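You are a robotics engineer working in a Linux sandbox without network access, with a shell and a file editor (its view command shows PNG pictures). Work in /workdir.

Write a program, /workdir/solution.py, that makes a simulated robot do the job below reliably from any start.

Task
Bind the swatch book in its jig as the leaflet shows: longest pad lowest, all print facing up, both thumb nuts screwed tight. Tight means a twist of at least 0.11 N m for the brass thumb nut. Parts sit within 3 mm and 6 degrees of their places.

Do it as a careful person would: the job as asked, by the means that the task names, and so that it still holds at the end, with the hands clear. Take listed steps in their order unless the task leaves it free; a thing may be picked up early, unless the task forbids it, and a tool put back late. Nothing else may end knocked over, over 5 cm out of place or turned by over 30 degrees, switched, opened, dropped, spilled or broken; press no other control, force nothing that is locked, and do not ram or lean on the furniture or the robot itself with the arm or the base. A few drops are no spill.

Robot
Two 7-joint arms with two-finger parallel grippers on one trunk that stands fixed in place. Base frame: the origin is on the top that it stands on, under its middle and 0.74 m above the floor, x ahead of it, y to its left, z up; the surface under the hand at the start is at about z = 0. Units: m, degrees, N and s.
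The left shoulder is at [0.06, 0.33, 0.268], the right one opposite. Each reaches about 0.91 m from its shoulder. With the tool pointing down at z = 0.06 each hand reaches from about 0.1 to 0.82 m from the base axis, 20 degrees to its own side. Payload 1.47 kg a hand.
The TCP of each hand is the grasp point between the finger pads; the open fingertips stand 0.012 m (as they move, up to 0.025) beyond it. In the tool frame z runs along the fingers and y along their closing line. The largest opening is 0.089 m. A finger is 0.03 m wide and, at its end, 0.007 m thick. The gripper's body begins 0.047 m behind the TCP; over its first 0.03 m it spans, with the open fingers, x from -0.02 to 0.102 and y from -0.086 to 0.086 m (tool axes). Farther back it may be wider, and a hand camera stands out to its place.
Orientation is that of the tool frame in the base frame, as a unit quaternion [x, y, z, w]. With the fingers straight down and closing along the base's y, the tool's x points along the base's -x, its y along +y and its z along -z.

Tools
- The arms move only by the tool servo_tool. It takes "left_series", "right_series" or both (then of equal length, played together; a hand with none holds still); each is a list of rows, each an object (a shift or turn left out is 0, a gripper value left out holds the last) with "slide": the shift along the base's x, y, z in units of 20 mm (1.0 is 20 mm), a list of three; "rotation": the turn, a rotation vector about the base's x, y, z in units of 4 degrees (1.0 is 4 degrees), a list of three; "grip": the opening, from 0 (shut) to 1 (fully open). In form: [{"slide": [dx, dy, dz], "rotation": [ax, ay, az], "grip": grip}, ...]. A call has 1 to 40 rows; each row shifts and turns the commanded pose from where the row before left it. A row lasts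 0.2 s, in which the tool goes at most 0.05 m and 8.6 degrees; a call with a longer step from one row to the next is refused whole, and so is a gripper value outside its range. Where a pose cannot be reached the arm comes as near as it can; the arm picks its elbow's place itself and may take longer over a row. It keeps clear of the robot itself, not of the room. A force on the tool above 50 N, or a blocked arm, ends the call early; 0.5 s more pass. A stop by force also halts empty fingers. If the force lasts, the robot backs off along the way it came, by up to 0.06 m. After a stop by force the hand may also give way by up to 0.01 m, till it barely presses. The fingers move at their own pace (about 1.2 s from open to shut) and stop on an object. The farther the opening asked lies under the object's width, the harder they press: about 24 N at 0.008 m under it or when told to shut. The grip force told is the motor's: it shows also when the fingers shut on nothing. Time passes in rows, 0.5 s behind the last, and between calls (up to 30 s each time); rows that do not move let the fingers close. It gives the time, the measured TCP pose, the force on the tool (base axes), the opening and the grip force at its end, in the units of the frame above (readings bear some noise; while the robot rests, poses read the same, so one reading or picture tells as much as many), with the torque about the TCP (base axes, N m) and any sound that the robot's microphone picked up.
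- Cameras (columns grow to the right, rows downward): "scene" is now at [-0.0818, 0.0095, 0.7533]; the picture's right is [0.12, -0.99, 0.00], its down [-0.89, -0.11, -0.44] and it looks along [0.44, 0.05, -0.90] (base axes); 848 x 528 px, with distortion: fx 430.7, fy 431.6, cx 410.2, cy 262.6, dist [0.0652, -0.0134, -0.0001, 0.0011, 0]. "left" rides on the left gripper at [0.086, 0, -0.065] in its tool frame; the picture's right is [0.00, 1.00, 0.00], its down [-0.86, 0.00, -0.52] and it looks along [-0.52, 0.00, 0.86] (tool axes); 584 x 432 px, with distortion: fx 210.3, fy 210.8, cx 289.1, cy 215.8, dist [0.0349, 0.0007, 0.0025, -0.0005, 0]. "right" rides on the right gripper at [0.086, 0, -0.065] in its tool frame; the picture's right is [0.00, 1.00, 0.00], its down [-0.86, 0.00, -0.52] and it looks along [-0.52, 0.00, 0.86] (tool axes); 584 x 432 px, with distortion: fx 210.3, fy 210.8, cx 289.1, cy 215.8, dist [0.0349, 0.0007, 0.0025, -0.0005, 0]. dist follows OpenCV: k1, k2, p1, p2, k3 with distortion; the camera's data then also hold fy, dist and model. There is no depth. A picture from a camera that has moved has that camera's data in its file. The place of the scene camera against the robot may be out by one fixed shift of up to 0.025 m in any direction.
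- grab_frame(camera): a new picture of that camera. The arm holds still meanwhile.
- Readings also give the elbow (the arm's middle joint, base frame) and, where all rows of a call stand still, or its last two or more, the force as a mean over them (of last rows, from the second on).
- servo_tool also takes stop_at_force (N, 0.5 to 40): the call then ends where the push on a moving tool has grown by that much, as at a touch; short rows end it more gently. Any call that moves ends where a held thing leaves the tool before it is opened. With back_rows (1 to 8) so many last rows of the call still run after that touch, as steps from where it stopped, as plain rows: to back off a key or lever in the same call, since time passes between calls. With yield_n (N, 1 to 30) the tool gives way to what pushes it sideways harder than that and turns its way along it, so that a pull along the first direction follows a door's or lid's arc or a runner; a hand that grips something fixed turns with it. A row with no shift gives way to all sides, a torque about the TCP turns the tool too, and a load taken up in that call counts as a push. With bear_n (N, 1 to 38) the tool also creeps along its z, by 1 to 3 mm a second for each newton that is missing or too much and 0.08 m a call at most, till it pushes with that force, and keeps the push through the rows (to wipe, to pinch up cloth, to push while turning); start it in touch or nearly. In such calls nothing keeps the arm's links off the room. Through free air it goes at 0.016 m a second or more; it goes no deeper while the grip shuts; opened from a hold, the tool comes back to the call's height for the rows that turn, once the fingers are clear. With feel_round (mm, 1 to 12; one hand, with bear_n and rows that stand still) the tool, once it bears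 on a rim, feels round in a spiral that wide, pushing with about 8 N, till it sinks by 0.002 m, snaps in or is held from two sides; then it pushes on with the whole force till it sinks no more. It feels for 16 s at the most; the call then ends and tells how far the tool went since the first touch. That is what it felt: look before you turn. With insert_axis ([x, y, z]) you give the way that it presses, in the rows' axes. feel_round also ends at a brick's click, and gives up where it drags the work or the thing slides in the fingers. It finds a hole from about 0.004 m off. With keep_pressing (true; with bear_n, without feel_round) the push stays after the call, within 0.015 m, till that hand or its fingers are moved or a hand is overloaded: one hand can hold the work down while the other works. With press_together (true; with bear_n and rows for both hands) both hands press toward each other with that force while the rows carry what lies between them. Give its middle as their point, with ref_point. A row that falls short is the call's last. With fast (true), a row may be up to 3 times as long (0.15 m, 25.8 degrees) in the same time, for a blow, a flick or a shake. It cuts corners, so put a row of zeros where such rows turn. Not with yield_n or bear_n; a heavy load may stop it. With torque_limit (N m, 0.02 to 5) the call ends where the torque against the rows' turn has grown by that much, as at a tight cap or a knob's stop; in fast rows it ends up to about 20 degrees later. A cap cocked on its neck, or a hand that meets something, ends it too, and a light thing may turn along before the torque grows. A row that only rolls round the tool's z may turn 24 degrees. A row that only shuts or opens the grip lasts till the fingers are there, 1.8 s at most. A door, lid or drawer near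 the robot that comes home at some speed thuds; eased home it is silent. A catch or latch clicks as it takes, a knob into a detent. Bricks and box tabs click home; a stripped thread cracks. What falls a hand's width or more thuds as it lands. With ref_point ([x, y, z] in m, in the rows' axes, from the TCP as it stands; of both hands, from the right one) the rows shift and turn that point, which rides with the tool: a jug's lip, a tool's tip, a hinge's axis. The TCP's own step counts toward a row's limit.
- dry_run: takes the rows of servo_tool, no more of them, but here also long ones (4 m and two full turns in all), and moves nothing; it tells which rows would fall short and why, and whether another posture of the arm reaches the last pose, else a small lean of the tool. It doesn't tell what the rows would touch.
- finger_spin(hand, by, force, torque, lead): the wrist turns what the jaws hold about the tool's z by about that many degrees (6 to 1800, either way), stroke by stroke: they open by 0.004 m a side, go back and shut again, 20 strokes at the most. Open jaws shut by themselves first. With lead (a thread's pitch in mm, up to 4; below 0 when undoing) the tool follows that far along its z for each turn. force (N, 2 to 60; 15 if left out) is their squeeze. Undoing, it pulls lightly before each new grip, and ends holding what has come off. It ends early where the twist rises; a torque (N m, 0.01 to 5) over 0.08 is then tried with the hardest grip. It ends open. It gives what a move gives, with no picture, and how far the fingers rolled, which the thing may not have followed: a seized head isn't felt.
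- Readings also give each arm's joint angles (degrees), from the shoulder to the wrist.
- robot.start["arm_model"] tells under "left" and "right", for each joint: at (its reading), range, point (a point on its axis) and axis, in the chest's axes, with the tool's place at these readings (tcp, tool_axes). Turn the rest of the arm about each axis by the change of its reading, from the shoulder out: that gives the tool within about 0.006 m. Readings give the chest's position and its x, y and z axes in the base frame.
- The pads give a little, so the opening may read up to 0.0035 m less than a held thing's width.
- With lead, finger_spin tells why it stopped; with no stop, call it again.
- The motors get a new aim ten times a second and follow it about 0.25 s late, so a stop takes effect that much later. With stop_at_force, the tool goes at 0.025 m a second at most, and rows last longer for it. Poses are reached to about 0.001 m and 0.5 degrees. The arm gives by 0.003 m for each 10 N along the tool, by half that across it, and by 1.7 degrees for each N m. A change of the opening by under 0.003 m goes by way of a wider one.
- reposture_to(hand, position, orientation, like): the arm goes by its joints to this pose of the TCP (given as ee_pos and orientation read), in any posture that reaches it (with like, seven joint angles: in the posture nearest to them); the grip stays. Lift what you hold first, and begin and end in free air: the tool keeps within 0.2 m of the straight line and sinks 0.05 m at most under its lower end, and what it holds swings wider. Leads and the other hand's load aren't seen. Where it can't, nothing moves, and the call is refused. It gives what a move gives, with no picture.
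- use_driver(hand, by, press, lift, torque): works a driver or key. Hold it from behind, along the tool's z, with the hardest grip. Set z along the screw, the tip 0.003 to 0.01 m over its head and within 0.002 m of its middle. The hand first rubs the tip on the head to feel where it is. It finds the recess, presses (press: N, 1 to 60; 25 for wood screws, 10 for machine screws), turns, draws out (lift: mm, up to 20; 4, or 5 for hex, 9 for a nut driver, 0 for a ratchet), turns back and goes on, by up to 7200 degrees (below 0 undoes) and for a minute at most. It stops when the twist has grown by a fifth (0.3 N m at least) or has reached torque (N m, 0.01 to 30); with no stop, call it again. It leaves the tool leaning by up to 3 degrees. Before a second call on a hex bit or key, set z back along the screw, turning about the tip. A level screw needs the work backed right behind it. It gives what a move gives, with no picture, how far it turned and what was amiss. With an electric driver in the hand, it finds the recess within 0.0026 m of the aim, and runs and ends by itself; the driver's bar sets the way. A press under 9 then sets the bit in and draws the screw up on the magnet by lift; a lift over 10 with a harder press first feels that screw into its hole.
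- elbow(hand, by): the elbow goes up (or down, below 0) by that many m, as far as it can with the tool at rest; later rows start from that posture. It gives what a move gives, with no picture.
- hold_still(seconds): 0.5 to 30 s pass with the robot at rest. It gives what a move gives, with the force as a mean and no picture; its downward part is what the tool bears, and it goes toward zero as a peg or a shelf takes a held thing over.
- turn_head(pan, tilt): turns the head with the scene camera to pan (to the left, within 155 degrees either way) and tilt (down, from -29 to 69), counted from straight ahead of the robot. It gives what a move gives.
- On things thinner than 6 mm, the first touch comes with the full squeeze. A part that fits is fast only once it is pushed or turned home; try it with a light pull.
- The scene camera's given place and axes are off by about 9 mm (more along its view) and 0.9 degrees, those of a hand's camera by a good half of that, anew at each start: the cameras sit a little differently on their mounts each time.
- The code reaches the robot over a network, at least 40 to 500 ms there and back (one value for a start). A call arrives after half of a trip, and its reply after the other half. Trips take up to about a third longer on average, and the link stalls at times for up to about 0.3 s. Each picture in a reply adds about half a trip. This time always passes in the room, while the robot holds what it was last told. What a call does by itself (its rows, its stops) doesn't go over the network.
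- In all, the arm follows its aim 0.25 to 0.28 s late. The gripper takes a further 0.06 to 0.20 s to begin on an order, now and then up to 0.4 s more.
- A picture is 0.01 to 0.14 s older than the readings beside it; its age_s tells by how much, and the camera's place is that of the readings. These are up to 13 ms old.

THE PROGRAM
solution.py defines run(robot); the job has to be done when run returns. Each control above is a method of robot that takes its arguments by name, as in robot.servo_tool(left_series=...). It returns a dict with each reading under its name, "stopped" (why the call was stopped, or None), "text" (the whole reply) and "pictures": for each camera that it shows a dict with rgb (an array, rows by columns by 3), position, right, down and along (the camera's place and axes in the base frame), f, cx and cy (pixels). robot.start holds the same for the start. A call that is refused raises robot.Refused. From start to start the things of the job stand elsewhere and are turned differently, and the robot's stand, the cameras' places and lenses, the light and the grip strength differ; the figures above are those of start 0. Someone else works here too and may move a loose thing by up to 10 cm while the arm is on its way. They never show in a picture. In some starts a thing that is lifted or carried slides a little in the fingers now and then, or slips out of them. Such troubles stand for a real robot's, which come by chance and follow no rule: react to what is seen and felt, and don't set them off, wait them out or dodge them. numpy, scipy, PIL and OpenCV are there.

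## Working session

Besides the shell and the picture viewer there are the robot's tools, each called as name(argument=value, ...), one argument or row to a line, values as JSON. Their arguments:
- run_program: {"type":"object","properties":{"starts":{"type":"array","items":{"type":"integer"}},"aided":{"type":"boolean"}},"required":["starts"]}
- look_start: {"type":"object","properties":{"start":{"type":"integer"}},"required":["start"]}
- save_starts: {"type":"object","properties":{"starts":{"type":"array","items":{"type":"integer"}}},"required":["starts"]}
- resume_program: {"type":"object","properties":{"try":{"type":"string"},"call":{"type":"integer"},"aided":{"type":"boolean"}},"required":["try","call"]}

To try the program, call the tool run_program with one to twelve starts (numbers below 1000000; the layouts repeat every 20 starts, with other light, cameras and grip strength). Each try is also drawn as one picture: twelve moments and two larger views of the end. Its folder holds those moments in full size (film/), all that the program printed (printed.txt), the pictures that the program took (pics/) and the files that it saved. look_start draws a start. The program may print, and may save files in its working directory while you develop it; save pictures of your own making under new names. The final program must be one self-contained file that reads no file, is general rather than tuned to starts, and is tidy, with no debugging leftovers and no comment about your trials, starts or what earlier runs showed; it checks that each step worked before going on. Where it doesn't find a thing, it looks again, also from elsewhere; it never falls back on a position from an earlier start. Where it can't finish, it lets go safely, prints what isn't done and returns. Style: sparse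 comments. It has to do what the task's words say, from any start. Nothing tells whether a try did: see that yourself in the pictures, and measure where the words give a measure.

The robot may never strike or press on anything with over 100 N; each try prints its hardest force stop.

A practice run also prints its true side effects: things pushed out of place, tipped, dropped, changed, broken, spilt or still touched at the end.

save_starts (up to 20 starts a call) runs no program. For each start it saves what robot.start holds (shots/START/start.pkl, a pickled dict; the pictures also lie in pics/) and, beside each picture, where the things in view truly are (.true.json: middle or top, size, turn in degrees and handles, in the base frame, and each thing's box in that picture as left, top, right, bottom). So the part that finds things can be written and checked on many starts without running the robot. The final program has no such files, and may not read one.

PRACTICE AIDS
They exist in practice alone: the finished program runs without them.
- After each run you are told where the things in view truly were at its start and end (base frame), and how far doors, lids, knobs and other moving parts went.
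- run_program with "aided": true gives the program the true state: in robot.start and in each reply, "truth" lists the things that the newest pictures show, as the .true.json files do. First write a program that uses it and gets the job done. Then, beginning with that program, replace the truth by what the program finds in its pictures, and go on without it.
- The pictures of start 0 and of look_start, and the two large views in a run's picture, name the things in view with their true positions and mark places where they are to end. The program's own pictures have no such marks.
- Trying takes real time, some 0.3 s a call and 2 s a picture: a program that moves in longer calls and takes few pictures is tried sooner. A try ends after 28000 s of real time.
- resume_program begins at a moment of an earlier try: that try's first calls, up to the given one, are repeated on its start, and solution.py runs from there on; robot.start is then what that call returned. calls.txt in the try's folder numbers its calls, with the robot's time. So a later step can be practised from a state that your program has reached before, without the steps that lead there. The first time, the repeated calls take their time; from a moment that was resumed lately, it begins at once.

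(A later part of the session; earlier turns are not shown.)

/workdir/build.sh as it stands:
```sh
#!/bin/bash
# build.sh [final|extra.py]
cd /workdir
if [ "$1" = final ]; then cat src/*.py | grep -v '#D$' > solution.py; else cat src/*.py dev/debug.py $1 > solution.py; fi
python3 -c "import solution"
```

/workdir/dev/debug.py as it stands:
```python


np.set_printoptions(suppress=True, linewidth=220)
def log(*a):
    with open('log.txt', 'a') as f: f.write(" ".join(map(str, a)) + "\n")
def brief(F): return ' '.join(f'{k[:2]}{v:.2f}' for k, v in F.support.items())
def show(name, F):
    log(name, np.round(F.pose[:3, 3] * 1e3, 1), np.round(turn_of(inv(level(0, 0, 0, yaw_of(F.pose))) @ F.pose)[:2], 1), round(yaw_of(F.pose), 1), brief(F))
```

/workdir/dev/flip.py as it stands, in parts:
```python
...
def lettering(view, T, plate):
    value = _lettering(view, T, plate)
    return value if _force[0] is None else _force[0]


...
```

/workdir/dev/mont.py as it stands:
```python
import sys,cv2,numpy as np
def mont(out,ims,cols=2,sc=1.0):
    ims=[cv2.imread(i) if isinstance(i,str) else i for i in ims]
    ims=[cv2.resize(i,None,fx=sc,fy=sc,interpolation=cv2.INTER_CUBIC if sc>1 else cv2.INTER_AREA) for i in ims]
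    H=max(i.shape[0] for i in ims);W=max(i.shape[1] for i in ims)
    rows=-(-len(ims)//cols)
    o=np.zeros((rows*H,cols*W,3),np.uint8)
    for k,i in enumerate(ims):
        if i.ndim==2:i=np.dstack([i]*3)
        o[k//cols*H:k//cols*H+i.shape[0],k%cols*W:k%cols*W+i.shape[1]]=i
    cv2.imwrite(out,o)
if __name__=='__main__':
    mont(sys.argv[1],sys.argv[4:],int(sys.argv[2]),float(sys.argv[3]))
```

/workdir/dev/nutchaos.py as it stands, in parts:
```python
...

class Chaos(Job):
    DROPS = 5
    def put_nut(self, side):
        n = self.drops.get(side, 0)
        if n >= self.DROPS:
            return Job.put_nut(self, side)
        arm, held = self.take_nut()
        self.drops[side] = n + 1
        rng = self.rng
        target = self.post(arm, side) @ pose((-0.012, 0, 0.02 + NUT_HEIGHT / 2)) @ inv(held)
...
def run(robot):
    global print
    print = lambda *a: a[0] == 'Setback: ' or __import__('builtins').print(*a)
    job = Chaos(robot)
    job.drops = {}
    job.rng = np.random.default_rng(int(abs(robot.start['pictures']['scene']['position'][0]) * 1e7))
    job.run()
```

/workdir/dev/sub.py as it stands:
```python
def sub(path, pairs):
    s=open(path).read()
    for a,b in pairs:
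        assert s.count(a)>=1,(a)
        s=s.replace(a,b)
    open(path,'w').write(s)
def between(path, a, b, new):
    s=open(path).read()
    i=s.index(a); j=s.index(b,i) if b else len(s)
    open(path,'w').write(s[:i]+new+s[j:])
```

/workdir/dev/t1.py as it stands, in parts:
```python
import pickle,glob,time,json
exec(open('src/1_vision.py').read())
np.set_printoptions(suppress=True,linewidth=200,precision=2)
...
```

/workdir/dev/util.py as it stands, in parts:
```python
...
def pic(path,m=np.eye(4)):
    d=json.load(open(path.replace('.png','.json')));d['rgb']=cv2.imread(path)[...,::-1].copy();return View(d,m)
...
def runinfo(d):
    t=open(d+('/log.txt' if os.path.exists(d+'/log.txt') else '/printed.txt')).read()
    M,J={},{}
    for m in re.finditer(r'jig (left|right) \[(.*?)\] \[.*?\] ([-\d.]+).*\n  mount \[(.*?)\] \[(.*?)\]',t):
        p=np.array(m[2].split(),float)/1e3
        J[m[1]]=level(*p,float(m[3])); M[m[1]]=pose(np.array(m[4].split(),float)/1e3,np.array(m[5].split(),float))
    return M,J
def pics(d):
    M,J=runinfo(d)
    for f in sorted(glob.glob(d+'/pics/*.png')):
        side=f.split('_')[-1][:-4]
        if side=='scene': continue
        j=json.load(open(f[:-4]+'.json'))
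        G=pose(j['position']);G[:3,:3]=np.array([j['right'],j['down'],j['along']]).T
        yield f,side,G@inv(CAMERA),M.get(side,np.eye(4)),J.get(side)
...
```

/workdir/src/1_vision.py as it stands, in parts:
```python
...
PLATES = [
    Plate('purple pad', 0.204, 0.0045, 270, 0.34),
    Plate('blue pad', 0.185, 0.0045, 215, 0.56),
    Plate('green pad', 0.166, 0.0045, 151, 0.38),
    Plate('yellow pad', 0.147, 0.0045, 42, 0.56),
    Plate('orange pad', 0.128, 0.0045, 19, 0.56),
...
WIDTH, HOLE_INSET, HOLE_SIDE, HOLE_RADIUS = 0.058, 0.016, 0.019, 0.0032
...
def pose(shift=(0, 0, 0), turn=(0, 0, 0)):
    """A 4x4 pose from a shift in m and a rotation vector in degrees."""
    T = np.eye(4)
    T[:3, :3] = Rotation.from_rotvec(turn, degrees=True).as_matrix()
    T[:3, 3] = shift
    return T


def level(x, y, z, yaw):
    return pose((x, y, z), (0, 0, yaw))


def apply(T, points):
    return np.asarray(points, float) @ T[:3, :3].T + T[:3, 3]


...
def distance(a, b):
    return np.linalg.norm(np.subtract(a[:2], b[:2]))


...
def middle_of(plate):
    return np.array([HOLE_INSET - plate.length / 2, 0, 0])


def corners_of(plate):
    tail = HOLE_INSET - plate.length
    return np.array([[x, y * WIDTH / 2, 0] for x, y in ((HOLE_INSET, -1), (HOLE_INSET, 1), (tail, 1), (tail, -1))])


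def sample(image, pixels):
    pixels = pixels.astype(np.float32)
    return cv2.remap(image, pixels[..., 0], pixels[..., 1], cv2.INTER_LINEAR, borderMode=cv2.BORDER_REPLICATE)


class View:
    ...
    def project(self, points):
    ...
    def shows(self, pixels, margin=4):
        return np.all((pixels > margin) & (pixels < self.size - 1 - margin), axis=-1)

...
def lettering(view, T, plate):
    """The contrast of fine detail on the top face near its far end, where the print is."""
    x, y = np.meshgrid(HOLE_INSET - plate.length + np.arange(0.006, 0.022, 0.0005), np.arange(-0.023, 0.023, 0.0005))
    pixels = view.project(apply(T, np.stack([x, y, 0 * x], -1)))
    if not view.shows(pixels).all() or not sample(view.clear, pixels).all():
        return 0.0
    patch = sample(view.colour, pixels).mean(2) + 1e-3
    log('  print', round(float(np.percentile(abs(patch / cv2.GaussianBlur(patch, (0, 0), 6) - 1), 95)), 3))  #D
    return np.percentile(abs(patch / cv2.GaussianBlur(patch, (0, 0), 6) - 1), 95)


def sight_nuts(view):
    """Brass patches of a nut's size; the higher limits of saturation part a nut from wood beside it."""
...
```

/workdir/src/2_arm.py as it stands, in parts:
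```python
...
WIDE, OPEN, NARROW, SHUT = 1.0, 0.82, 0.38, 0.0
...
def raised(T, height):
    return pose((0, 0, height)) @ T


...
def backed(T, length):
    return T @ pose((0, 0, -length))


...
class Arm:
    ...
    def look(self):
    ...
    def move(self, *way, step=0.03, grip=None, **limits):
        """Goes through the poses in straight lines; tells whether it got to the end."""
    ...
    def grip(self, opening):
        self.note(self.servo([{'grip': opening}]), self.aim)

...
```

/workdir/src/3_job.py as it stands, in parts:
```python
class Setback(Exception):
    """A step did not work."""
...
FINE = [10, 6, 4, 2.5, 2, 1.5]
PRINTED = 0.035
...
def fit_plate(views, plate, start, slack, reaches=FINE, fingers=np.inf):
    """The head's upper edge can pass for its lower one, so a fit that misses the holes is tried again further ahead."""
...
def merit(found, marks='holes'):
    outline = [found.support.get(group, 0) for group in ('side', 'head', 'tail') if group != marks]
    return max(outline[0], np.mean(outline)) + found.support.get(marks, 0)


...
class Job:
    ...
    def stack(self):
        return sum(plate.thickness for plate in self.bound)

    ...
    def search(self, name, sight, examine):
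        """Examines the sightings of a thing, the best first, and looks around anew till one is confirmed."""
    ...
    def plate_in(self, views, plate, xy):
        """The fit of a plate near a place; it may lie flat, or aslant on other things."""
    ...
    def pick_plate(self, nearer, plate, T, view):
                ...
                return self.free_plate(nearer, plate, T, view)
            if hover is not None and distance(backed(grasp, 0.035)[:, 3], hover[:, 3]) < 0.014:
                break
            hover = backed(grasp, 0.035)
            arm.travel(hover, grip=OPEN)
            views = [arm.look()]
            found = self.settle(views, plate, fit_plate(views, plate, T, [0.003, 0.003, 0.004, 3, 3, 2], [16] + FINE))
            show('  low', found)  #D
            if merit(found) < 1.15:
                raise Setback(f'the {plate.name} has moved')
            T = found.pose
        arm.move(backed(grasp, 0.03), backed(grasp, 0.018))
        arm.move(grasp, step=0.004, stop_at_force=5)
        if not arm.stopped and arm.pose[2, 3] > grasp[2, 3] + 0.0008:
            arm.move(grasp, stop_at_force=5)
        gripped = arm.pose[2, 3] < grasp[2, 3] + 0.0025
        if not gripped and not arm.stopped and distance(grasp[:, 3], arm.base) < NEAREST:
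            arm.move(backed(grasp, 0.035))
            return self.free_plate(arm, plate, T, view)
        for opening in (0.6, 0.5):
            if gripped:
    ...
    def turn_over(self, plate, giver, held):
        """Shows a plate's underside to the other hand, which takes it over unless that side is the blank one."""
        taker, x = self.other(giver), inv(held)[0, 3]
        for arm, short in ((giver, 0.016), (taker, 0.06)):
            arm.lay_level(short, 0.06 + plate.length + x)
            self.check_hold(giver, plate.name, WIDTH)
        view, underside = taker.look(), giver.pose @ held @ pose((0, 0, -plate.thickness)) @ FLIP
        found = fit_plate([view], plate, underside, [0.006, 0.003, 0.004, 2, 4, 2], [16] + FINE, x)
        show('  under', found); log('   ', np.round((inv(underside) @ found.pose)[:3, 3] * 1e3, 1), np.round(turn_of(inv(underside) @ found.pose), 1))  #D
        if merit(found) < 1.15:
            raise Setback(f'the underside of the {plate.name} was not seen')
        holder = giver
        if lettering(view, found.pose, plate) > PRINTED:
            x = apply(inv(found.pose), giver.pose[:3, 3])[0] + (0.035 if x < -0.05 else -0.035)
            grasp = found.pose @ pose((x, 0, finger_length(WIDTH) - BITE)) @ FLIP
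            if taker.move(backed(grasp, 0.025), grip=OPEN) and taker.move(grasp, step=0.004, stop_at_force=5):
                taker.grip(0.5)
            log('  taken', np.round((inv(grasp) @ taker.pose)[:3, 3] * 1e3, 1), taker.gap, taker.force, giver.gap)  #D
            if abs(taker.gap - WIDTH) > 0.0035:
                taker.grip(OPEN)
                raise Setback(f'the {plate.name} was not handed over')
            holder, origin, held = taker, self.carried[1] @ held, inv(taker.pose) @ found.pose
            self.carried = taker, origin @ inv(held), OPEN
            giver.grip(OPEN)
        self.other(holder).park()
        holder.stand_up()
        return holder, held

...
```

```bash
cd /workdir; for s in 21 23 37; do echo == $s; tac runs/045_start$s/log.txt | sed '/^FLIP/q' | tac | grep -v "force on the tool changed" | cut -c1-130 | grep -vE "posts|down to|dry|release|lowered|flat" | head -40; done; grep -h "level" runs/045_*/log.txt | awk '{print $(NF-4)}' | tr -d , | sort -n | sed -n '1p;$p'; grep -B8 "not handed" runs/045_start37/log.txt | cut -c1-160
```

```text
== 21
FLIP front cover
  level right [ 0.389 -0.018  0.121] [17.7, 24.7, -5.9, 143.0, 102.4, 89.8, -167.1]
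  level left [0.391 0.059 0.121] [13.2, 23.8, -8.8, 144.2, 95.8, 92.1, -167.2]
  under [389.7   1.6 145.7] [-101.6  -41.1] 46.1 he1.00 ho0.57 si0.86 ta1.00
    [-4.   0.1  0.7] [ 0.3 -0.2 -0.3]
  print 0.013
  taken [-0.8  0.2 -0. ] 0.0576 [ 0.7  0.2 -0.5] 0.0579
SETBACK 
front cover lap 0 1 [0.306 0.005] 95
  hover1 [308.7  70.6  22.2] [46.   0.1] 89.8 he1.00 ho0.80 si1.00 ta0.94
  hover2 [308.6  70.7  23.1] [45.6 -0.1] 89.9 he1.00 ho0.79 si0.88 ta0.97
  print 0.011
  print 0.012
  cost 0.1
  push front cover [0.268 0.042 0.039] [ 0.06 -0.  ]
  dragged 0 [ 0.062 -0.002 -0.002] [-0.2  0.   0. ]
front cover lap 0 1 [0.369 0.042] 90
  hover1 [348.   69.4   4.3] [ 0.3 -0.8] 91.7 he1.00 ho0.62 si1.00 ta1.00
  print 0.008
  print 0.013
  cost 0.13
  push front cover [ 0.343 -0.017  0.001] [0.012 0.084]
  dragged 0 [0.015 0.085 0.001] [0.7 0.3 0.4]
front cover lap 0 1 [0.361 0.124] 92
  hover1 [349.   76.1   8.3] [ 0.6 -1. ] 91.7 he1.00 ho0.60 si1.00 ta1.00
  print 0.009
  print 0.014
  cost 0.23
  slide front cover [0.348 0.044 0.003] [0.012 0.084]
  dragged 0 [ 0.013  0.084 -0.002] [-1.1 -1.8  3.3]
front cover lap 0 1 [0.362 0.128] 92
  hover1 [364.3 118.5   3.1] [0.6 0.3] 90.4 he0.94 ho0.82 si1.00 ta1.00
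  print 0.008
  print 0.012
  low [364.4 117.6   3. ] [ 0. -0.] 90.5 he1.00 ho0.80 si1.00 ta1.00
  grip [-1.4 -0.2 -1.4] 0.0577 [-3.1  1.6  8.3]
  level left [0.391 0.017 0.12 ] [17.7, 24.4, -5.6, 142.9, 102.6, 89.2, -167.2]
  level right [ 0.39 -0.06  0.12] [14.2, 24.7, -9.9, 144.0, 95.9, 93.1, -167.9]
  under [389.9  -4.7 151.4] [-124.1   -7.2] -96.5 he1.00 ho0.57 si0.95 ta0.22
    [1.5 0.2 0.4] [ 0.2  0.3 -0.3]
== 23
FLIP pink pad
  level right [ 0.39  -0.017  0.129] [19.8, 23.2, -7.9, 143.7, 103.1, 90.3, -166.5]
  level left [0.39  0.061 0.129] [15.5, 22.3, -11.4, 144.9, 95.8, 92.9, -166.4]
  under [389.2   3.3 167.7] [ -9.1 -89.4] -78.6 he0.56 ho1.00 si0.95
    [-0.7 -1.3  0.4] [-0.   0.   0.2]
  print 0.006
  taken [-0.1 -0.   0.4] 0.058 [ 1.  -0.3 -0.6] 0.0579
SETBACK 
pink pad lap 0 1 [0.231 0.064] 93
  hover1 [227.1 134.5   3.9] [0.4 0.7] 93.7 he1.00 ho1.00 si1.00
  print 0.008
  print 0.013
  cost 0.09
  push pink pad [0.239 0.163 0.001] [-0.024 -0.082]
  dragged 0 [-0.023 -0.08   0.002] [0.9 1.8 3.5]
pink pad lap 0 1 [0.206 0.015] 94
  hover1 [224.3  61.2   4. ] [-1.6  2. ] 93.9 he1.00 ho0.97 si0.98
  hover2 [224.3  61.    3.9] [-0.5  1. ] 94.2 he0.89 ho0.99 si1.00
  print 0.009
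  print 0.012
  cost 0.04
  push pink pad [ 0.24  -0.043  0.001] [-0.016  0.036]
  dragged 0 [-0.016  0.037  0.   ] [-0.5  0.1  0.5]
pink pad lap 0 1 [0.211 0.059] 94
  hover1 [218.3  91.4   3.9] [0.  1.8] 94.2 he0.89 ho1.00 si0.98
  print 0.005
  print 0.009
  cost 0.14
  slide pink pad [0.22  0.053 0.005] [-0.024 -0.006]
  dragged 0 [-0.023 -0.007 -0.002] [ 1.5 -1.   4.1]
pink pad lap 0 1 [0.197 0.047] 94
  hover1 [197.7  84.9   4.2] [1.2 1.8] 92.0 he0.28 ho1.00 si0.97
  print 0.004
  print 0.008
  low [197.4  84.7   4.3] [-0.5  0.4] 92.1 he0.17 ho1.00 si0.98
  grip [ 0.5 -0.1  0.4] 0.0581 [-0.3  0.3  0.9]
  level left [0.39  0.015 0.131] [20.4, 22.4, -8.1, 143.7, 103.1, 89.7, -165.8]
  level right [ 0.39  -0.059  0.131] [17.0, 22.1, -12.6, 145.0, 96.3, 93.1, -166.4]
  under [389.7  -5.8 170.5] [-58.3 -75.3] 165.0 he0.78 ho0.78 si0.93
    [ 2.1 -0.2  0.3] [0.9 0.6 0. ]
== 37
FLIP front cover
  level right [ 0.392 -0.016  0.124] [18.4, 23.9, -6.2, 143.1, 103.2, 89.4, -166.8]
  level left [0.39  0.061 0.124] [14.9, 23.5, -10.6, 144.4, 95.9, 93.0, -167.1]
  under [391.9   4.9 150.3] [113.7 -25.5] 115.3 he0.72 ho0.68 si0.89 ta1.00
    [-0.9 -2.   0.7] [ 0.3 -0.2 -0. ]
  print 0.014
  taken [ 0.4 -0.3 -0.7] 0.0583 [-2.   1.2 -0.4] 0.0581
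SETBACK 
front cover lap 0 1 [0.253 0.077] 89
  hover1 [252.  133.8   9.8] [-13.1   0.4] 90.3 he0.94 ho0.88 si0.90 ta1.00
  hover2 [251.9 133.5   8.4] [-13.5   0.6] 90.4 he0.94 ho0.93 si0.73 ta0.97
  print 0.012
  print 0.019
  cost 0.3
  slide front cover [0.268 0.102 0.014] [-0.059 -0.011]
    SHORT left [0.211 0.091 0.048] [-0.0008 -0.0003 -0.0242] [44.0, -7.6, 15.7, 167.0, 6.0, 20.3, 144.1]
  dragged 0 [-0.058 -0.011 -0.015] [2.3 1.7 6.1]
front cover lap 0 1 [0.193 0.094] 90
  hover1 [252.  133.6   9.7] [-13.7  -0.6] 90.8 he1.00 ho0.80 si1.00 ta1.00
  hover2 [251.8 133.8   9.9] [-13.9  -0.1] 90.5 he0.94 ho0.90 si0.77 ta1.00
  print 0.015
  print 0.019
  cost 0.26
  push front cover [0.268 0.164 0.012] [-0.047 -0.132]
  dragged 0 [-0.049 -0.133  0.001] [-0.2 -0.3 -0.1]
front cover lap 0 1 [ 0.205 -0.027] 90
  hover1 [225.9  58.7   8.9] [-1.2  2.5] -105.0 he0.00 ho0.57 si0.76
  hover1 [244.2 130.6   8.6] [-8.6 -1.9] 75.1 he0.72 ho1.00 si0.93 ta1.00
  hover2 [244.3 130.9   9.3] [-8.4 -2. ] 75.0 he0.72 ho0.96 si0.78 ta1.00
  print 0.008
  print 0.017
  cost 0.11
  push front cover [0.246 0.161 0.001] [-0.029 -0.106]
  dragged 0 [-0.027 -0.103  0.001] [-0.6  0.6  0.2]
front cover lap 0 1 [ 0.208 -0.003] 75
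  hover1 [228.6  66.    2.4] [ 0.7 -0. ] 75.8 he1.00 ho0.97 si1.00 ta1.00
  print 0.01
  print 0.016
  cost 0.03
  push front cover [0.24  0.092 0.001] [-0.014 -0.021]
-21.0
10.1
  grip [ 0.   0.5 -1.2] 0.0583 [-0.2 -0.3  3. ]
  level right [ 0.39  -0.016  0.116] [17.4, 25.7, -5.4, 142.7, 102.9, 89.7, -168.2]
  level left [0.391 0.059 0.117] [12.9, 25.1, -8.4, 143.5, 95.9, 92.5, -168.2]
  under [389.8  17.1 185.8] [134.5  -0.5] 90.5 he0.22 ho0.93 si0.95
    [-1.9  1.  11.8] [ 0.2 -6.9  0.3]
  print 0.149
    left 558.0 [0.3872 0.0314 0.1439] [-0.1 -0.1 -0.1] ['stopped in row 1 (left hand): the held thing left the tool; the commanded pose is now the measured one'
  taken [-1.3  2.6 -3.6] 0.044 [-0.1 -0.1 -0.1] 0.0583
SETBACK the orange pad was not handed over
```

```bash
cd /workdir; for s in 21 23 37; do echo == $s; tac runs/045_start$s/log.txt | sed '/^  level/q' | tac | grep -v "force on the tool changed" | cut -c1-130 | grep -vE "posts|down to|dry|release|lowered|flat" | head -30; done; python3 - <<'E'
exec(open('dev/util.py').read())
ims=[]
for s in (21,23,37):
    d=f'runs/045_start{s}'
    L=[f for f,side,G,m,j in sorted(pics(d),key=lambda p:int(os.path.basename(p[0]).split('_')[0])) if abs(G[2,2])<0.3]
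    ims.append(cv2.imread(L[-1])[:,92:492])
cv2.imwrite('v/a.png',np.hstack(ims))
E
```

```text
== 21
  level right [ 0.39 -0.06  0.12] [14.2, 24.7, -9.9, 144.0, 95.9, 93.1, -167.9]
  under [389.9  -4.7 151.4] [-124.1   -7.2] -96.5 he1.00 ho0.57 si0.95 ta0.22
    [1.5 0.2 0.4] [ 0.2  0.3 -0.3]
  held [ -0.2   0.  -17.6] [ 0.  -0.   0.1] off [ 0.4  0.5 69.9] he1.00 ho0.80 si0.97 ta1.00 0.0577
  held [  0.   -0.  -17.7] [0.2 0.  0.1] off [-0.4  0.5 50.4] he0.94 ho0.93 si0.97 ta1.00 0.0577
  seat [ 0.1 -0.4  4.6] [-1.3 -2.3  0.7] he0.78 ho0.70 si1.00 ta0.78
  pressed to -0.2 [-0.5 -0.4  0.2]
  seat [-0.6 -0.   0.3] [-0.  -0.7 -0.1] he1.00 ho0.65 si0.87 ta1.00
  print 0.009
  print 0.018
SETBACK no print is to be seen on the front cover
== 23
  level right [ 0.39  -0.059  0.131] [17.0, 22.1, -12.6, 145.0, 96.3, 93.1, -166.4]
  under [389.7  -5.8 170.5] [-58.3 -75.3] 165.0 he0.78 ho0.78 si0.93
    [ 2.1 -0.2  0.3] [0.9 0.6 0. ]
  held [  0.3  -0.4 -15.6] [-0.6  0.4  0.3] off [ 0.8 -0.6 70.7] he1.00 ho1.00 si1.00 0.0581
  held [ -0.1  -0.5 -15.2] [-0.9  0.9  0.5] off [-0.1 -0.3 52.3] he1.00 ho1.00 si0.88 0.0581
  seat [-0.7  0.   0. ] [ 0.1  0.3 -0.3] he0.39 ho0.80 si1.00
  print 0.004
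  print 0.012
SETBACK no print is to be seen on the pink pad
== 37
  level left [0.391 0.059 0.11 ] [11.7, 26.5, -7.2, 143.0, 95.7, 92.2, -169.2]
  under [389.7   4.6 149.7] [105.9 -35.9] 128.0 he1.00 ho0.82 si0.92 ta0.67
    [-0.6  1.6  0.3] [0.2 0.2 0.1]
  held [ -0.1   0.1 -18.3] [ 0.2  0.5 -0. ] off [ 0.2 -1.8 70.8] he0.94 ho0.80 si0.97 ta1.00 0.058
  held [ -0.1   0.1 -18.2] [ 0.3  0.5 -0. ] off [ 0.6 -0.2 49.8] he0.94 ho0.95 si1.00 ta1.00 0.058
  seat [0.2 0.2 2.9] [ 0.1 -2.4  0.1] he1.00 ho0.57 si1.00 ta1.00
  pressed to 2.1 [-0.1 -1.1  0.5]
  pressed to -0.6 [0.2 1.1 3.1]
  seat [0.3 0.3 1.3] [-0.5 -0.3  0.3] he1.00 ho0.65 si1.00 ta1.00
  print 0.011
  print 0.021
SETBACK no print is to be seen on the front cover
```

View /workdir/v/a.png

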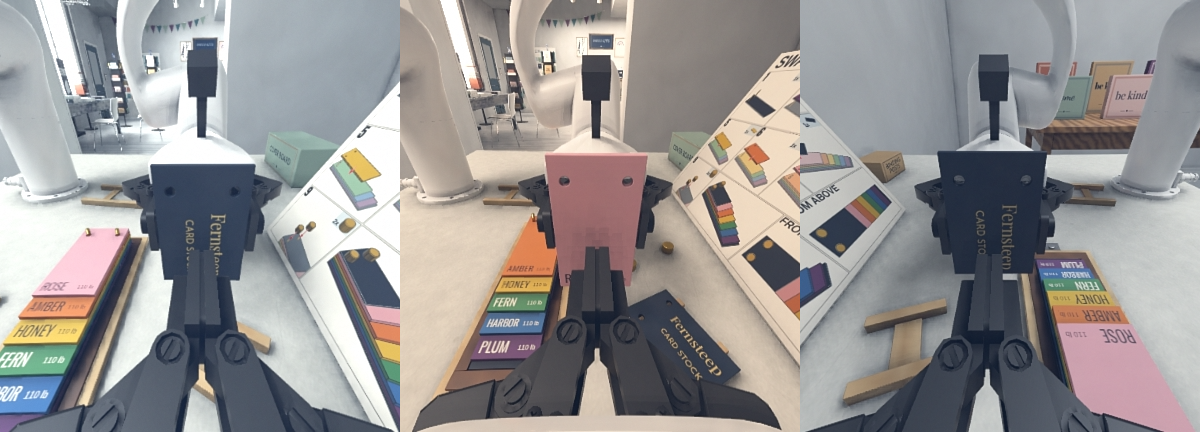

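```bash
cd /workdir; python3 - <<'E'
import sys; sys.path.insert(0,'dev')
from sub import sub, between
sub('src/3_job.py',[
('''        view, underside = taker.look()''','''        taker.grip(OPEN)
        view, underside = taker.look()'''),
('''        if merit(found) < 1.15:
            raise Setback(f'the underside of the {plate.name} was not seen')
        holder = giver
        if lettering(view, found.pose, plate) > PRINTED:
''','''        holder, contrast = giver, lettering(view, found.pose, plate)
        if merit(found) < 1.15 or not contrast:
            raise Setback(f'the underside of the {plate.name} was not seen')
        if contrast > PRINTED:
'''),
("taker.move(backed(grasp, 0.025), grip=OPEN)","taker.move(backed(grasp, 0.025))"),
])
sub('src/1_vision.py',[('''near its far end, where the print is."""''','''near its far end, where the print is; 0 if that is hidden."""''')])
E
./build.sh dev/flip.py
```

```text
(no output)
```

run_program(
  starts=[21,23,37,6],
  aided=true,
)

```text
start 21: the program ran to its end; ended at 343 s after 210 calls; force stops 0; side effects: none; picture: runs/046_start21/film.png
truly, at the start (base frame, m): purple card pad middle [0.295, -0.314, 0.014], turned -100.0 degrees; blue card pad middle [0.37, 0.271, 0.014], turned -99.0 degrees; green card pad middle [0.192, 0.298, 0.014], turned -99.0 degrees; yellow card pad middle [0.384, -0.329, 0.014], turned -100.0 degrees; orange card pad middle [0.281, 0.285, 0.014], turned -99.0 degrees; pink card pad middle [0.206, -0.299, 0.014], turned -100.0 degrees; front cover middle [0.404, -0.02, 0.014], turned -116.0 degrees; brass thumb nut middle [0.192, 0.039, 0.007], turned 143.0 degrees; brass thumb nut middle [0.36, 0.439, 0.007], turned 137.0 degrees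; leaflet middle [0.6, -0.038, 0.133], turned -88.0 degrees; cover rest middle [0.404, -0.02, 0.006], turned -116.0 degrees; cover board carton middle [0.65, 0.46, 0.045], turned -88.0 degrees; back cover middle [0.26, 0.02, 0.028], turned -90.0 degrees; card rest middle [0.281, 0.285, 0.006], turned -99.0 degrees; card rest middle [0.295, -0.314, 0.006], turned -100.0 degrees
truly, at the end (base frame, m): purple card pad middle [0.261, 0.023, 0.013], turned -90.0 degrees; blue card pad middle [0.261, 0.032, 0.018], turned -90.0 degrees; green card pad middle [0.26, 0.042, 0.022], turned -90.0 degrees; yellow card pad middle [0.384, -0.329, 0.014], turned -100.0 degrees; orange card pad middle [0.356, 0.274, 0.014], turned -96.0 degrees; pink card pad middle [0.206, -0.299, 0.014], turned -100.0 degrees; front cover middle [0.404, -0.02, 0.014], turned -116.0 degrees; brass thumb nut middle [0.192, 0.039, 0.007], turned 143.0 degrees; brass thumb nut middle [0.36, 0.439, 0.007], turned 137.0 degrees
Setback: the purple pad slipped out of the fingers
Setback: the blue pad slipped out of the fingers
Setback: no print is to be seen on the green pad
Stopped: no print is to be seen on the green pad. Not done: placing the green pad, placing the yellow pad, placing the orange pad, placing the pink pad, placing the front cover, tightening 2 of the 2 thumb nuts.

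start 23: the program ran to its end; ended at 1164 s after 532 calls; force stops 0; side effects: none; picture: runs/046_start23/film.png
truly, at the start (base frame, m): purple card pad middle [0.245, -0.181, 0.014], turned -89.0 degrees; blue card pad middle [0.376, 0.302, 0.014], turned -93.0 degrees; green card pad middle [0.196, 0.31, 0.014], turned -93.0 degrees; yellow card pad middle [0.335, -0.18, 0.014], turned -89.0 degrees; orange card pad middle [0.286, 0.306, 0.014], turned -93.0 degrees; pink card pad middle [0.155, -0.181, 0.014], turned -89.0 degrees; front cover middle [0.467, -0.009, 0.014], turned -64.0 degrees; brass thumb nut middle [0.438, 0.091, 0.007], turned -78.0 degrees; brass thumb nut middle [0.502, 0.128, 0.007], turned -31.0 degrees; cover rest middle [0.467, -0.009, 0.006], turned -64.0 degrees; card rest middle [0.286, 0.306, 0.006], turned -93.0 degrees; leaflet middle [0.668, 0.147, 0.133], turned -90.0 degrees; cover board carton middle [0.7, 0.51, 0.045], turned -88.0 degrees; back cover middle [0.31, 0.07, 0.028], turned -90.0 degrees; binding post carton middle [0.68, -0.36, 0.025], turned -95.0 degrees; card rest middle [0.245, -0.181, 0.006], turned -89.0 degrees
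truly, at the end (base frame, m): purple card pad middle [0.31, 0.073, 0.013], turned -90.0 degrees; blue card pad middle [0.31, 0.082, 0.018], turned -89.0 degrees; green card pad middle [0.31, 0.092, 0.022], turned -90.0 degrees; yellow card pad middle [0.31, 0.101, 0.027], turned -90.0 degrees; orange card pad middle [0.31, 0.11, 0.031], turned -90.0 degrees; pink card pad middle [0.31, 0.121, 0.036], turned -90.0 degrees; front cover middle [0.31, 0.13, 0.039], turned -90.0 degrees; brass thumb nut middle [0.438, 0.091, 0.007], turned -78.0 degrees; brass thumb nut middle [0.502, 0.128, 0.007], turned -31.0 degrees
Setback: end of test
Stopped: end of test. Not done: tightening 2 of the 2 thumb nuts.

start 37: the program ran to its end; ended at 1197 s after 657 calls; force stops 0; side effects: none; picture: runs/046_start37/film.png
truly, at the start (base frame, m): purple card pad middle [0.285, -0.298, 0.014], turned -97.0 degrees; blue card pad middle [0.478, 0.273, 0.014], turned -110.0 degrees; green card pad middle [0.309, 0.336, 0.014], turned -110.0 degrees; yellow card pad middle [0.374, -0.308, 0.014], turned -97.0 degrees; orange card pad middle [0.394, 0.305, 0.014], turned -110.0 degrees; pink card pad middle [0.196, -0.287, 0.014], turned -97.0 degrees; front cover middle [0.466, 0.013, 0.014], turned -74.0 degrees; brass thumb nut middle [0.164, 0.162, 0.007], turned 98.0 degrees; brass thumb nut middle [0.476, 0.126, 0.007], turned 139.0 degrees; back cover middle [0.31, 0.02, 0.028], turned -90.0 degrees; cover rest middle [0.466, 0.013, 0.006], turned -74.0 degrees; leaflet middle [0.65, -0.013, 0.133], turned -90.0 degrees; card rest middle [0.394, 0.305, 0.006], turned -110.0 degrees; card rest middle [0.285, -0.298, 0.006], turned -97.0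 degrees
truly, at the end (base frame, m): purple card pad middle [0.309, 0.023, 0.013], turned -90.0 degrees; blue card pad middle [0.31, 0.033, 0.018], turned -90.0 degrees; green card pad middle [0.31, 0.043, 0.022], turned -90.0 degrees; yellow card pad middle [0.31, 0.052, 0.027], turned -90.0 degrees; orange card pad middle [0.31, 0.062, 0.031], turned -90.0 degrees; pink card pad middle [0.31, 0.071, 0.036], turned -91.0 degrees; front cover middle [0.31, 0.081, 0.039], turned -90.0 degrees; brass thumb nut middle [0.164, 0.162, 0.007], turned 98.0 degrees; brass thumb nut middle [0.476, 0.126, 0.007], turned 139.0 degrees
Setback: the blue pad slipped out of the fingers
Setback: the orange pad slipped out of the fingers
Setback: the front cover slipped out of the fingers
Setback: the front cover slipped out of the fingers
Setback: end of test
Stopped: end of test. Not done: tightening 2 of the 2 thumb nuts.

start 6: the program ran to its end; ended at 959 s after 522 calls; force stops 0; side effects: none; picture: runs/046_start6/film.png
truly, at the start (base frame, m): purple card pad middle [0.315, -0.461, 0.014], turned -77.0 degrees; blue card pad middle [0.333, 0.181, 0.014], turned -76.0 degrees; green card pad middle [0.158, 0.136, 0.014], turned -76.0 degrees; yellow card pad middle [0.403, -0.441, 0.014], turned -77.0 degrees; orange card pad middle [0.246, 0.159, 0.014], turned -76.0 degrees; front cover middle [0.421, -0.138, 0.014], turned -103.0 degrees; brass thumb nut middle [0.233, -0.038, 0.007], turned 166.0 degrees; brass thumb nut middle [0.181, -0.217, 0.007], turned -143.0 degrees; card rest middle [0.315, -0.461, 0.006], turned -77.0 degrees; leaflet middle [0.634, -0.23, 0.133], turned -98.0 degrees; binding post carton middle [0.68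, -0.56, 0.025], turned -95.0 degrees; cover rest middle [0.421, -0.138, 0.006], turned -103.0 degrees; cover board carton middle [0.7, 0.31, 0.045], turned -88.0 degrees; back cover middle [0.31, -0.13, 0.028], turned -90.0 degrees
truly, at the end (base frame, m): purple card pad middle [0.31, -0.127, 0.013], turned -90.0 degrees; blue card pad middle [0.31, -0.118, 0.018], turned -90.0 degrees; green card pad middle [0.31, -0.108, 0.022], turned -90.0 degrees; yellow card pad middle [0.31, -0.098, 0.027], turned -90.0 degrees; orange card pad middle [0.31, -0.089, 0.031], turned -90.0 degrees; pink card pad middle [0.31, -0.079, 0.036], turned -90.0 degrees; front cover middle [0.31, -0.069, 0.039], turned -90.0 degrees; brass thumb nut middle [0.231, -0.012, 0.007], turned 179.0 degrees; brass thumb nut middle [0.181, -0.217, 0.007], turned -143.0 degrees; card rest middle [0.315, -0.461, 0.006], turned -77.0 degrees
Setback: the green pad slipped out of the fingers
Setback: the orange pad slipped out of the fingers
Setback: end of test
Stopped: end of test. Not done: tightening 2 of the 2 thumb nuts.
```

```bash
cd /workdir; tac runs/046_start21/log.txt | sed '/^FLIP/q' | tac | grep -v "force on the tool changed" | cut -c1-140 | head -40; for s in 21 23 37 6; do echo "$s: $(grep -c '^FLIP' runs/046_start$s/log.txt) flips $(grep -c NEEDLESS runs/046_start$s/log.txt) needless $(grep -c '  taken' runs/046_start$s/log.txt) taken"; done; python3 - <<'E'
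exec(open('dev/util.py').read())
ims=[]
for s in (23,37,6):
    fs=sorted(glob.glob(f'runs/046_start{s}/pics/*.png'),key=lambda f:int(f.split('/')[-1].split('_')[0]))
    ims.append(cv2.resize(cv2.imread(fs[-1])[20:320,192:392],None,fx=1.5,fy=1.5))
cv2.imwrite('v/a.png',np.hstack(ims))
E
```

```text
FLIP green pad
  level left [0.39  0.016 0.158] [25.0, 17.2, -12.7, 145.7, 103.5, 89.8, -162.4]
  level right [ 0.39  -0.061  0.159] [21.0, 16.9, -17.1, 146.6, 95.7, 93.4, -162.2]
  under [388.8  -4.2 226.8] [-31.1 -85.8] 129.4 he0.94 ho0.60 si0.96
    [1.5 0.7 0.7] [-0.2 -0.  -0.4]
  print 0.006
  taken [-0.5 -0.3  0.8] 0.0582 [ 1.9 -0.6  0.8] 0.0581
SETBACK 
green pad lap 0 1 [0.272 0.164] 110
  hover1 [262.5 196.5  12.5] [13.6  0.2] 130.8 he0.83 ho0.93 si0.83
  hover2 [261.9 196.7  13.8] [14.7  2. ] 131.3 he0.94 ho0.90 si0.83
  print 0.101
   flat [263.3 197.4  14.2] [21.2  1.3] 131.3 he1.00 ho0.90 si0.65
   flat [262.9 196.7  12.5] [16.4  1.7] 131.4 he0.94 ho0.90 si0.68
  low [262.9 196.7  12.5] [16.4  1.7] 131.4 he0.94 ho0.90 si0.68
  grip [-0.5 -0.4 -0.3] 0.0582 [-0.2 -1.7  2.8]
  held [ -0.1   0.  -16.5] [ 3.6 -1.2  0.3] off [-1.   0.3 73.4] he0.89 ho0.93 si0.98 0.0582
  held [  0.4  -0.1 -16.2] [ 4.8 -1.3  0.3] off [ 0.2 -0.2 52. ] he0.78 ho1.00 si1.00 0.0582
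  down to 10.4 1.4 [ 0.4 -0.4  0.6]
  lowered [ 0.2 -0.8 18.8] he1.00 ho0.45 si0.79
  release at 1.8 [ 0.4 -0.4  0.6]
  posts [0.09 0.03] po1.00
  seat [ 0.1 -0.   0.1] [-0.1  0.2 -0.2] he1.00 ho0.75 si1.00
  print 0.005
  print 0.013
SETBACK no print is to be seen on the green pad
21: 1 flips 1 needless 1 taken
23: 4 flips 1 needless 8 taken
37: 4 flips 2 needless 6 taken
6: 4 flips 1 needless 7 taken
```

View /workdir/v/a.png

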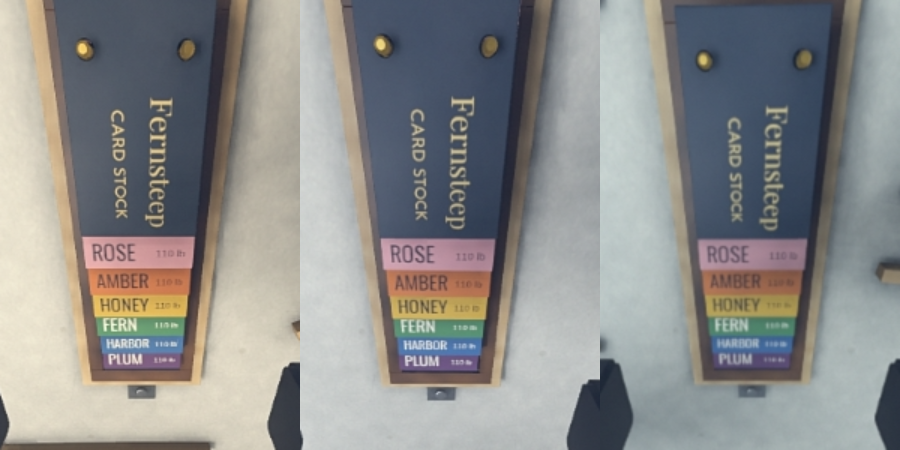

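```bash
cd /workdir; cat > dev/t19.py <<'E'
exec(open('dev/util.py').read())
d='runs/046_start21'; M,J=runinfo(d)
job=Job.__new__(Job); job.jigs={'a':J['left']}; job.bound=PLATES[:2]; job.fastened=set()
ps=sorted(pics(d),key=lambda p:int(os.path.basename(p[0]).split('_')[0]))
k=max(i for i,p in enumerate(ps) if abs(p[2][2,2])<0.3)
vs=[pic(p[0],p[3]) for p in ps[k+1:k+3]]
plate=PLATES[2]
F=job.plate_in(vs,plate,np.array([0.3,0.15])); T=F.pose; v=vs[0]
print(lettering(v,T,plate))
im=cv2.resize(v.rgb[...,::-1].copy(),None,fx=2,fy=2,interpolation=cv2.INTER_CUBIC)
t=HOLE_INSET-plate.length
for poly,c in ((corners_of(plate),(0,255,0)),([[t+.006,-.023,0],[t+.022,-.023,0],[t+.022,.023,0],[t+.006,.023,0]],(0,0,255))):
    cv2.polylines(im,[np.round(v.project(apply(T,poly))*2+.5).astype(np.int32)],True,c,1)
cv2.imwrite('v/a.png',im[100:800,300:900])
E
python3 dev/t19.py | tail -2
```

```text
  print 0.088
0.08790614
```

View /workdir/v/a.png

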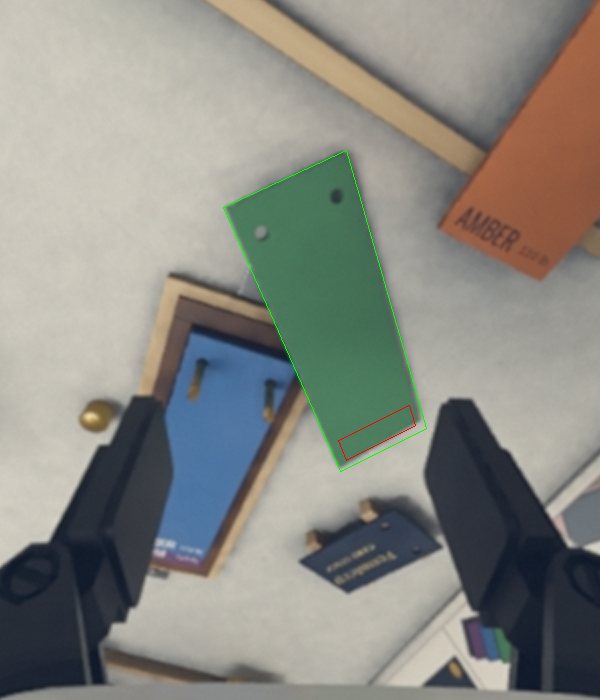

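```bash
cd /workdir; python3 - <<'E'
import sys; sys.path.insert(0,'dev')
from sub import sub, between
between('src/1_vision.py','def lettering(','def sight_nuts(','''def lettering(view, T, plate):
    """The contrast across the top face near its far end, where the print is; 0 if that is hidden."""
    x, y = np.meshgrid(HOLE_INSET - plate.length + np.arange(0.005, 0.021, 0.0005), np.arange(-0.023, 0.023, 0.0005))
    pixels = view.project(apply(T, np.stack([x, y, 0 * x], -1)))
    if not view.shows(pixels).all() or not sample(view.clear, pixels).all():
        return 0.0
    patch = sample(view.colour, pixels).mean(2) + 1e-3
    log('  print', round(float(np.percentile(abs(patch / cv2.blur(patch, (1, 25)) - 1), 95)), 3))  #D
    return np.percentile(abs(patch / cv2.blur(patch, (1, 25)) - 1), 95)


''')
E
python3 dev/t19.py | tail -1
cat > dev/t20.py <<'E'
exec(open('dev/util.py').read())
log=show=lambda *a:None
from multiprocessing import Pool
def one(d):
    M,J=runinfo(d); out=[]
    t=open(d+'/log.txt').read(); allp=list(pics(d)); stack=0
    for plate in PLATES:
        stack+=plate.thickness
        m=re.search(plate.name+r' lap 0.*\n(?:.*\n)*?  hover1 \[(.*?)\] \[.*?\] (\S+)',t)
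        if not m: continue
        T0=level(*np.array(m[1].split(),float)/1e3,float(m[2])); mid=apply(T0,middle_of(plate))
        for f,side,G,mt,j in allp:
            if j is None: continue
            kind=None
            if abs(G[2,3]-0.13)<0.003 and distance(G[:,3],mid)<0.08: kind,start='hover',T0
            if abs(G[2,3]-0.10)<0.003 and distance(G[:,3],apply(j,middle_of(plate)))<0.003: kind,start='seat',raised(j,stack)
            if not kind or any(o[0]==kind and o[1]==plate.name for o in out): continue
            v=pic(f,mt); F=fit_plate([v],plate,start,[0.003,0.003,0.004,1.5,3,2],FINE)
            if merit(F,'head' if kind=='seat' else 'holes')>1.4:
                T=F.pose
                out.append((kind,plate.name,lettering(v,T,plate),min(lettering(v,T@pose((s,0,0)),plate) for s in (-0.005,0.005)),
                            lettering(v,T@pose((plate.length-0.014,0,0)),plate) if kind=='hover' else lettering(v,T@pose((0.025,0,0)),plate),f))
    return out
ds=[d for d in sorted(glob.glob('runs/03[4-9]*')+glob.glob('runs/04[0-2]*')) if os.path.exists(d+'/log.txt') and os.path.isdir(d+'/pics')]
with Pool(4) as p: res=sum(p.map(one,ds),[])
for kind in ('hover','seat'):
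  for plate in PLATES:
    r=[x for x in res if x[:2]==(kind,plate.name)]
    a,b,c=(np.array([x[i] for x in r])*100 for i in (2,3,4))
    print(kind,plate.name,len(r),'print',np.round(np.percentile(a,[0,10,50]),1),'shifted',np.round(np.percentile(b,[0,10,50]),1),'blank/edge',np.round(np.percentile(c,[50,90,100]),1))
E
python3 dev/t20.py
```

```text
0.01151899
hover purple pad 29 print [12.3 13.1 15.9] shifted [5.4 7.9 9.8] blank/edge [1.7 2.8 4.9]
hover blue pad 29 print [7.1 8.1 9.6] shifted [3.4 3.8 5.3] blank/edge [ 6.1  9.2 11.2]
hover green pad 22 print [ 7.8 10.1 12.6] shifted [2.  5.4 6.8] blank/edge [4.9 8.4 9.8]
hover yellow pad 28 print [ 6.3  8.1 11.8] shifted [2.2 5.  9.5] blank/edge [1.8 4.8 7. ]
hover orange pad 28 print [4.3 6.  8.4] shifted [3.2 4.2 7. ] blank/edge [ 3.9  6.4 10.1]
hover pink pad 21 print [5.8 6.1 8.1] shifted [3.5 5.  5.7] blank/edge [2.2 6.9 7.4]
hover front cover 24 print [16.9 19.6 24. ] shifted [14.8 17.3 19.9] blank/edge [ 3.8  8.6 10.3]
seat purple pad 28 print [11.4 14.1 18. ] shifted [ 8.2 10.  13.5] blank/edge [0.7 0.8 1. ]
seat blue pad 29 print [ 7.5  8.6 10.6] shifted [4.7 5.2 7.4] blank/edge [0.5 0.6 0.9]
seat green pad 29 print [ 9.9 11.5 14.4] shifted [ 7.   8.  11.1] blank/edge [0.5 0.6 0.8]
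seat yellow pad 27 print [ 7.6  9.7 14.6] shifted [ 6.2  7.8 11.8] blank/edge [0.5 0.7 0.7]
seat orange pad 28 print [ 7.3  8.2 10.4] shifted [6.6 7.3 9.7] blank/edge [0.5 0.7 0.9]
seat pink pad 25 print [6.2 7.3 9.9] shifted [4.7 6.2 8.4] blank/edge [0.7 1.  1.1]
seat front cover 29 print [23.7 24.1 27.8] shifted [20.5 20.9 23.6] blank/edge [26.9 31.2 33.3]
```

```bash
cd /workdir; cp -r src src_v5; cat dev/flip.py | sed '/^def run(robot)/,$d; /    def fasten/,/end of test/d' > dev/both.py; sed 's/class Chaos(Job)/class Chaos(Flip)/; s/DROPS = 5/DROPS = 2/; s/    job.drops = {}/    job.drops, job.flipped, job.shift = {}, set(PLATES[:1] + PLATES[3:5]), 0/' dev/nutchaos.py >> dev/both.py; ./build.sh dev/both.py
```

```text
(no output)
```

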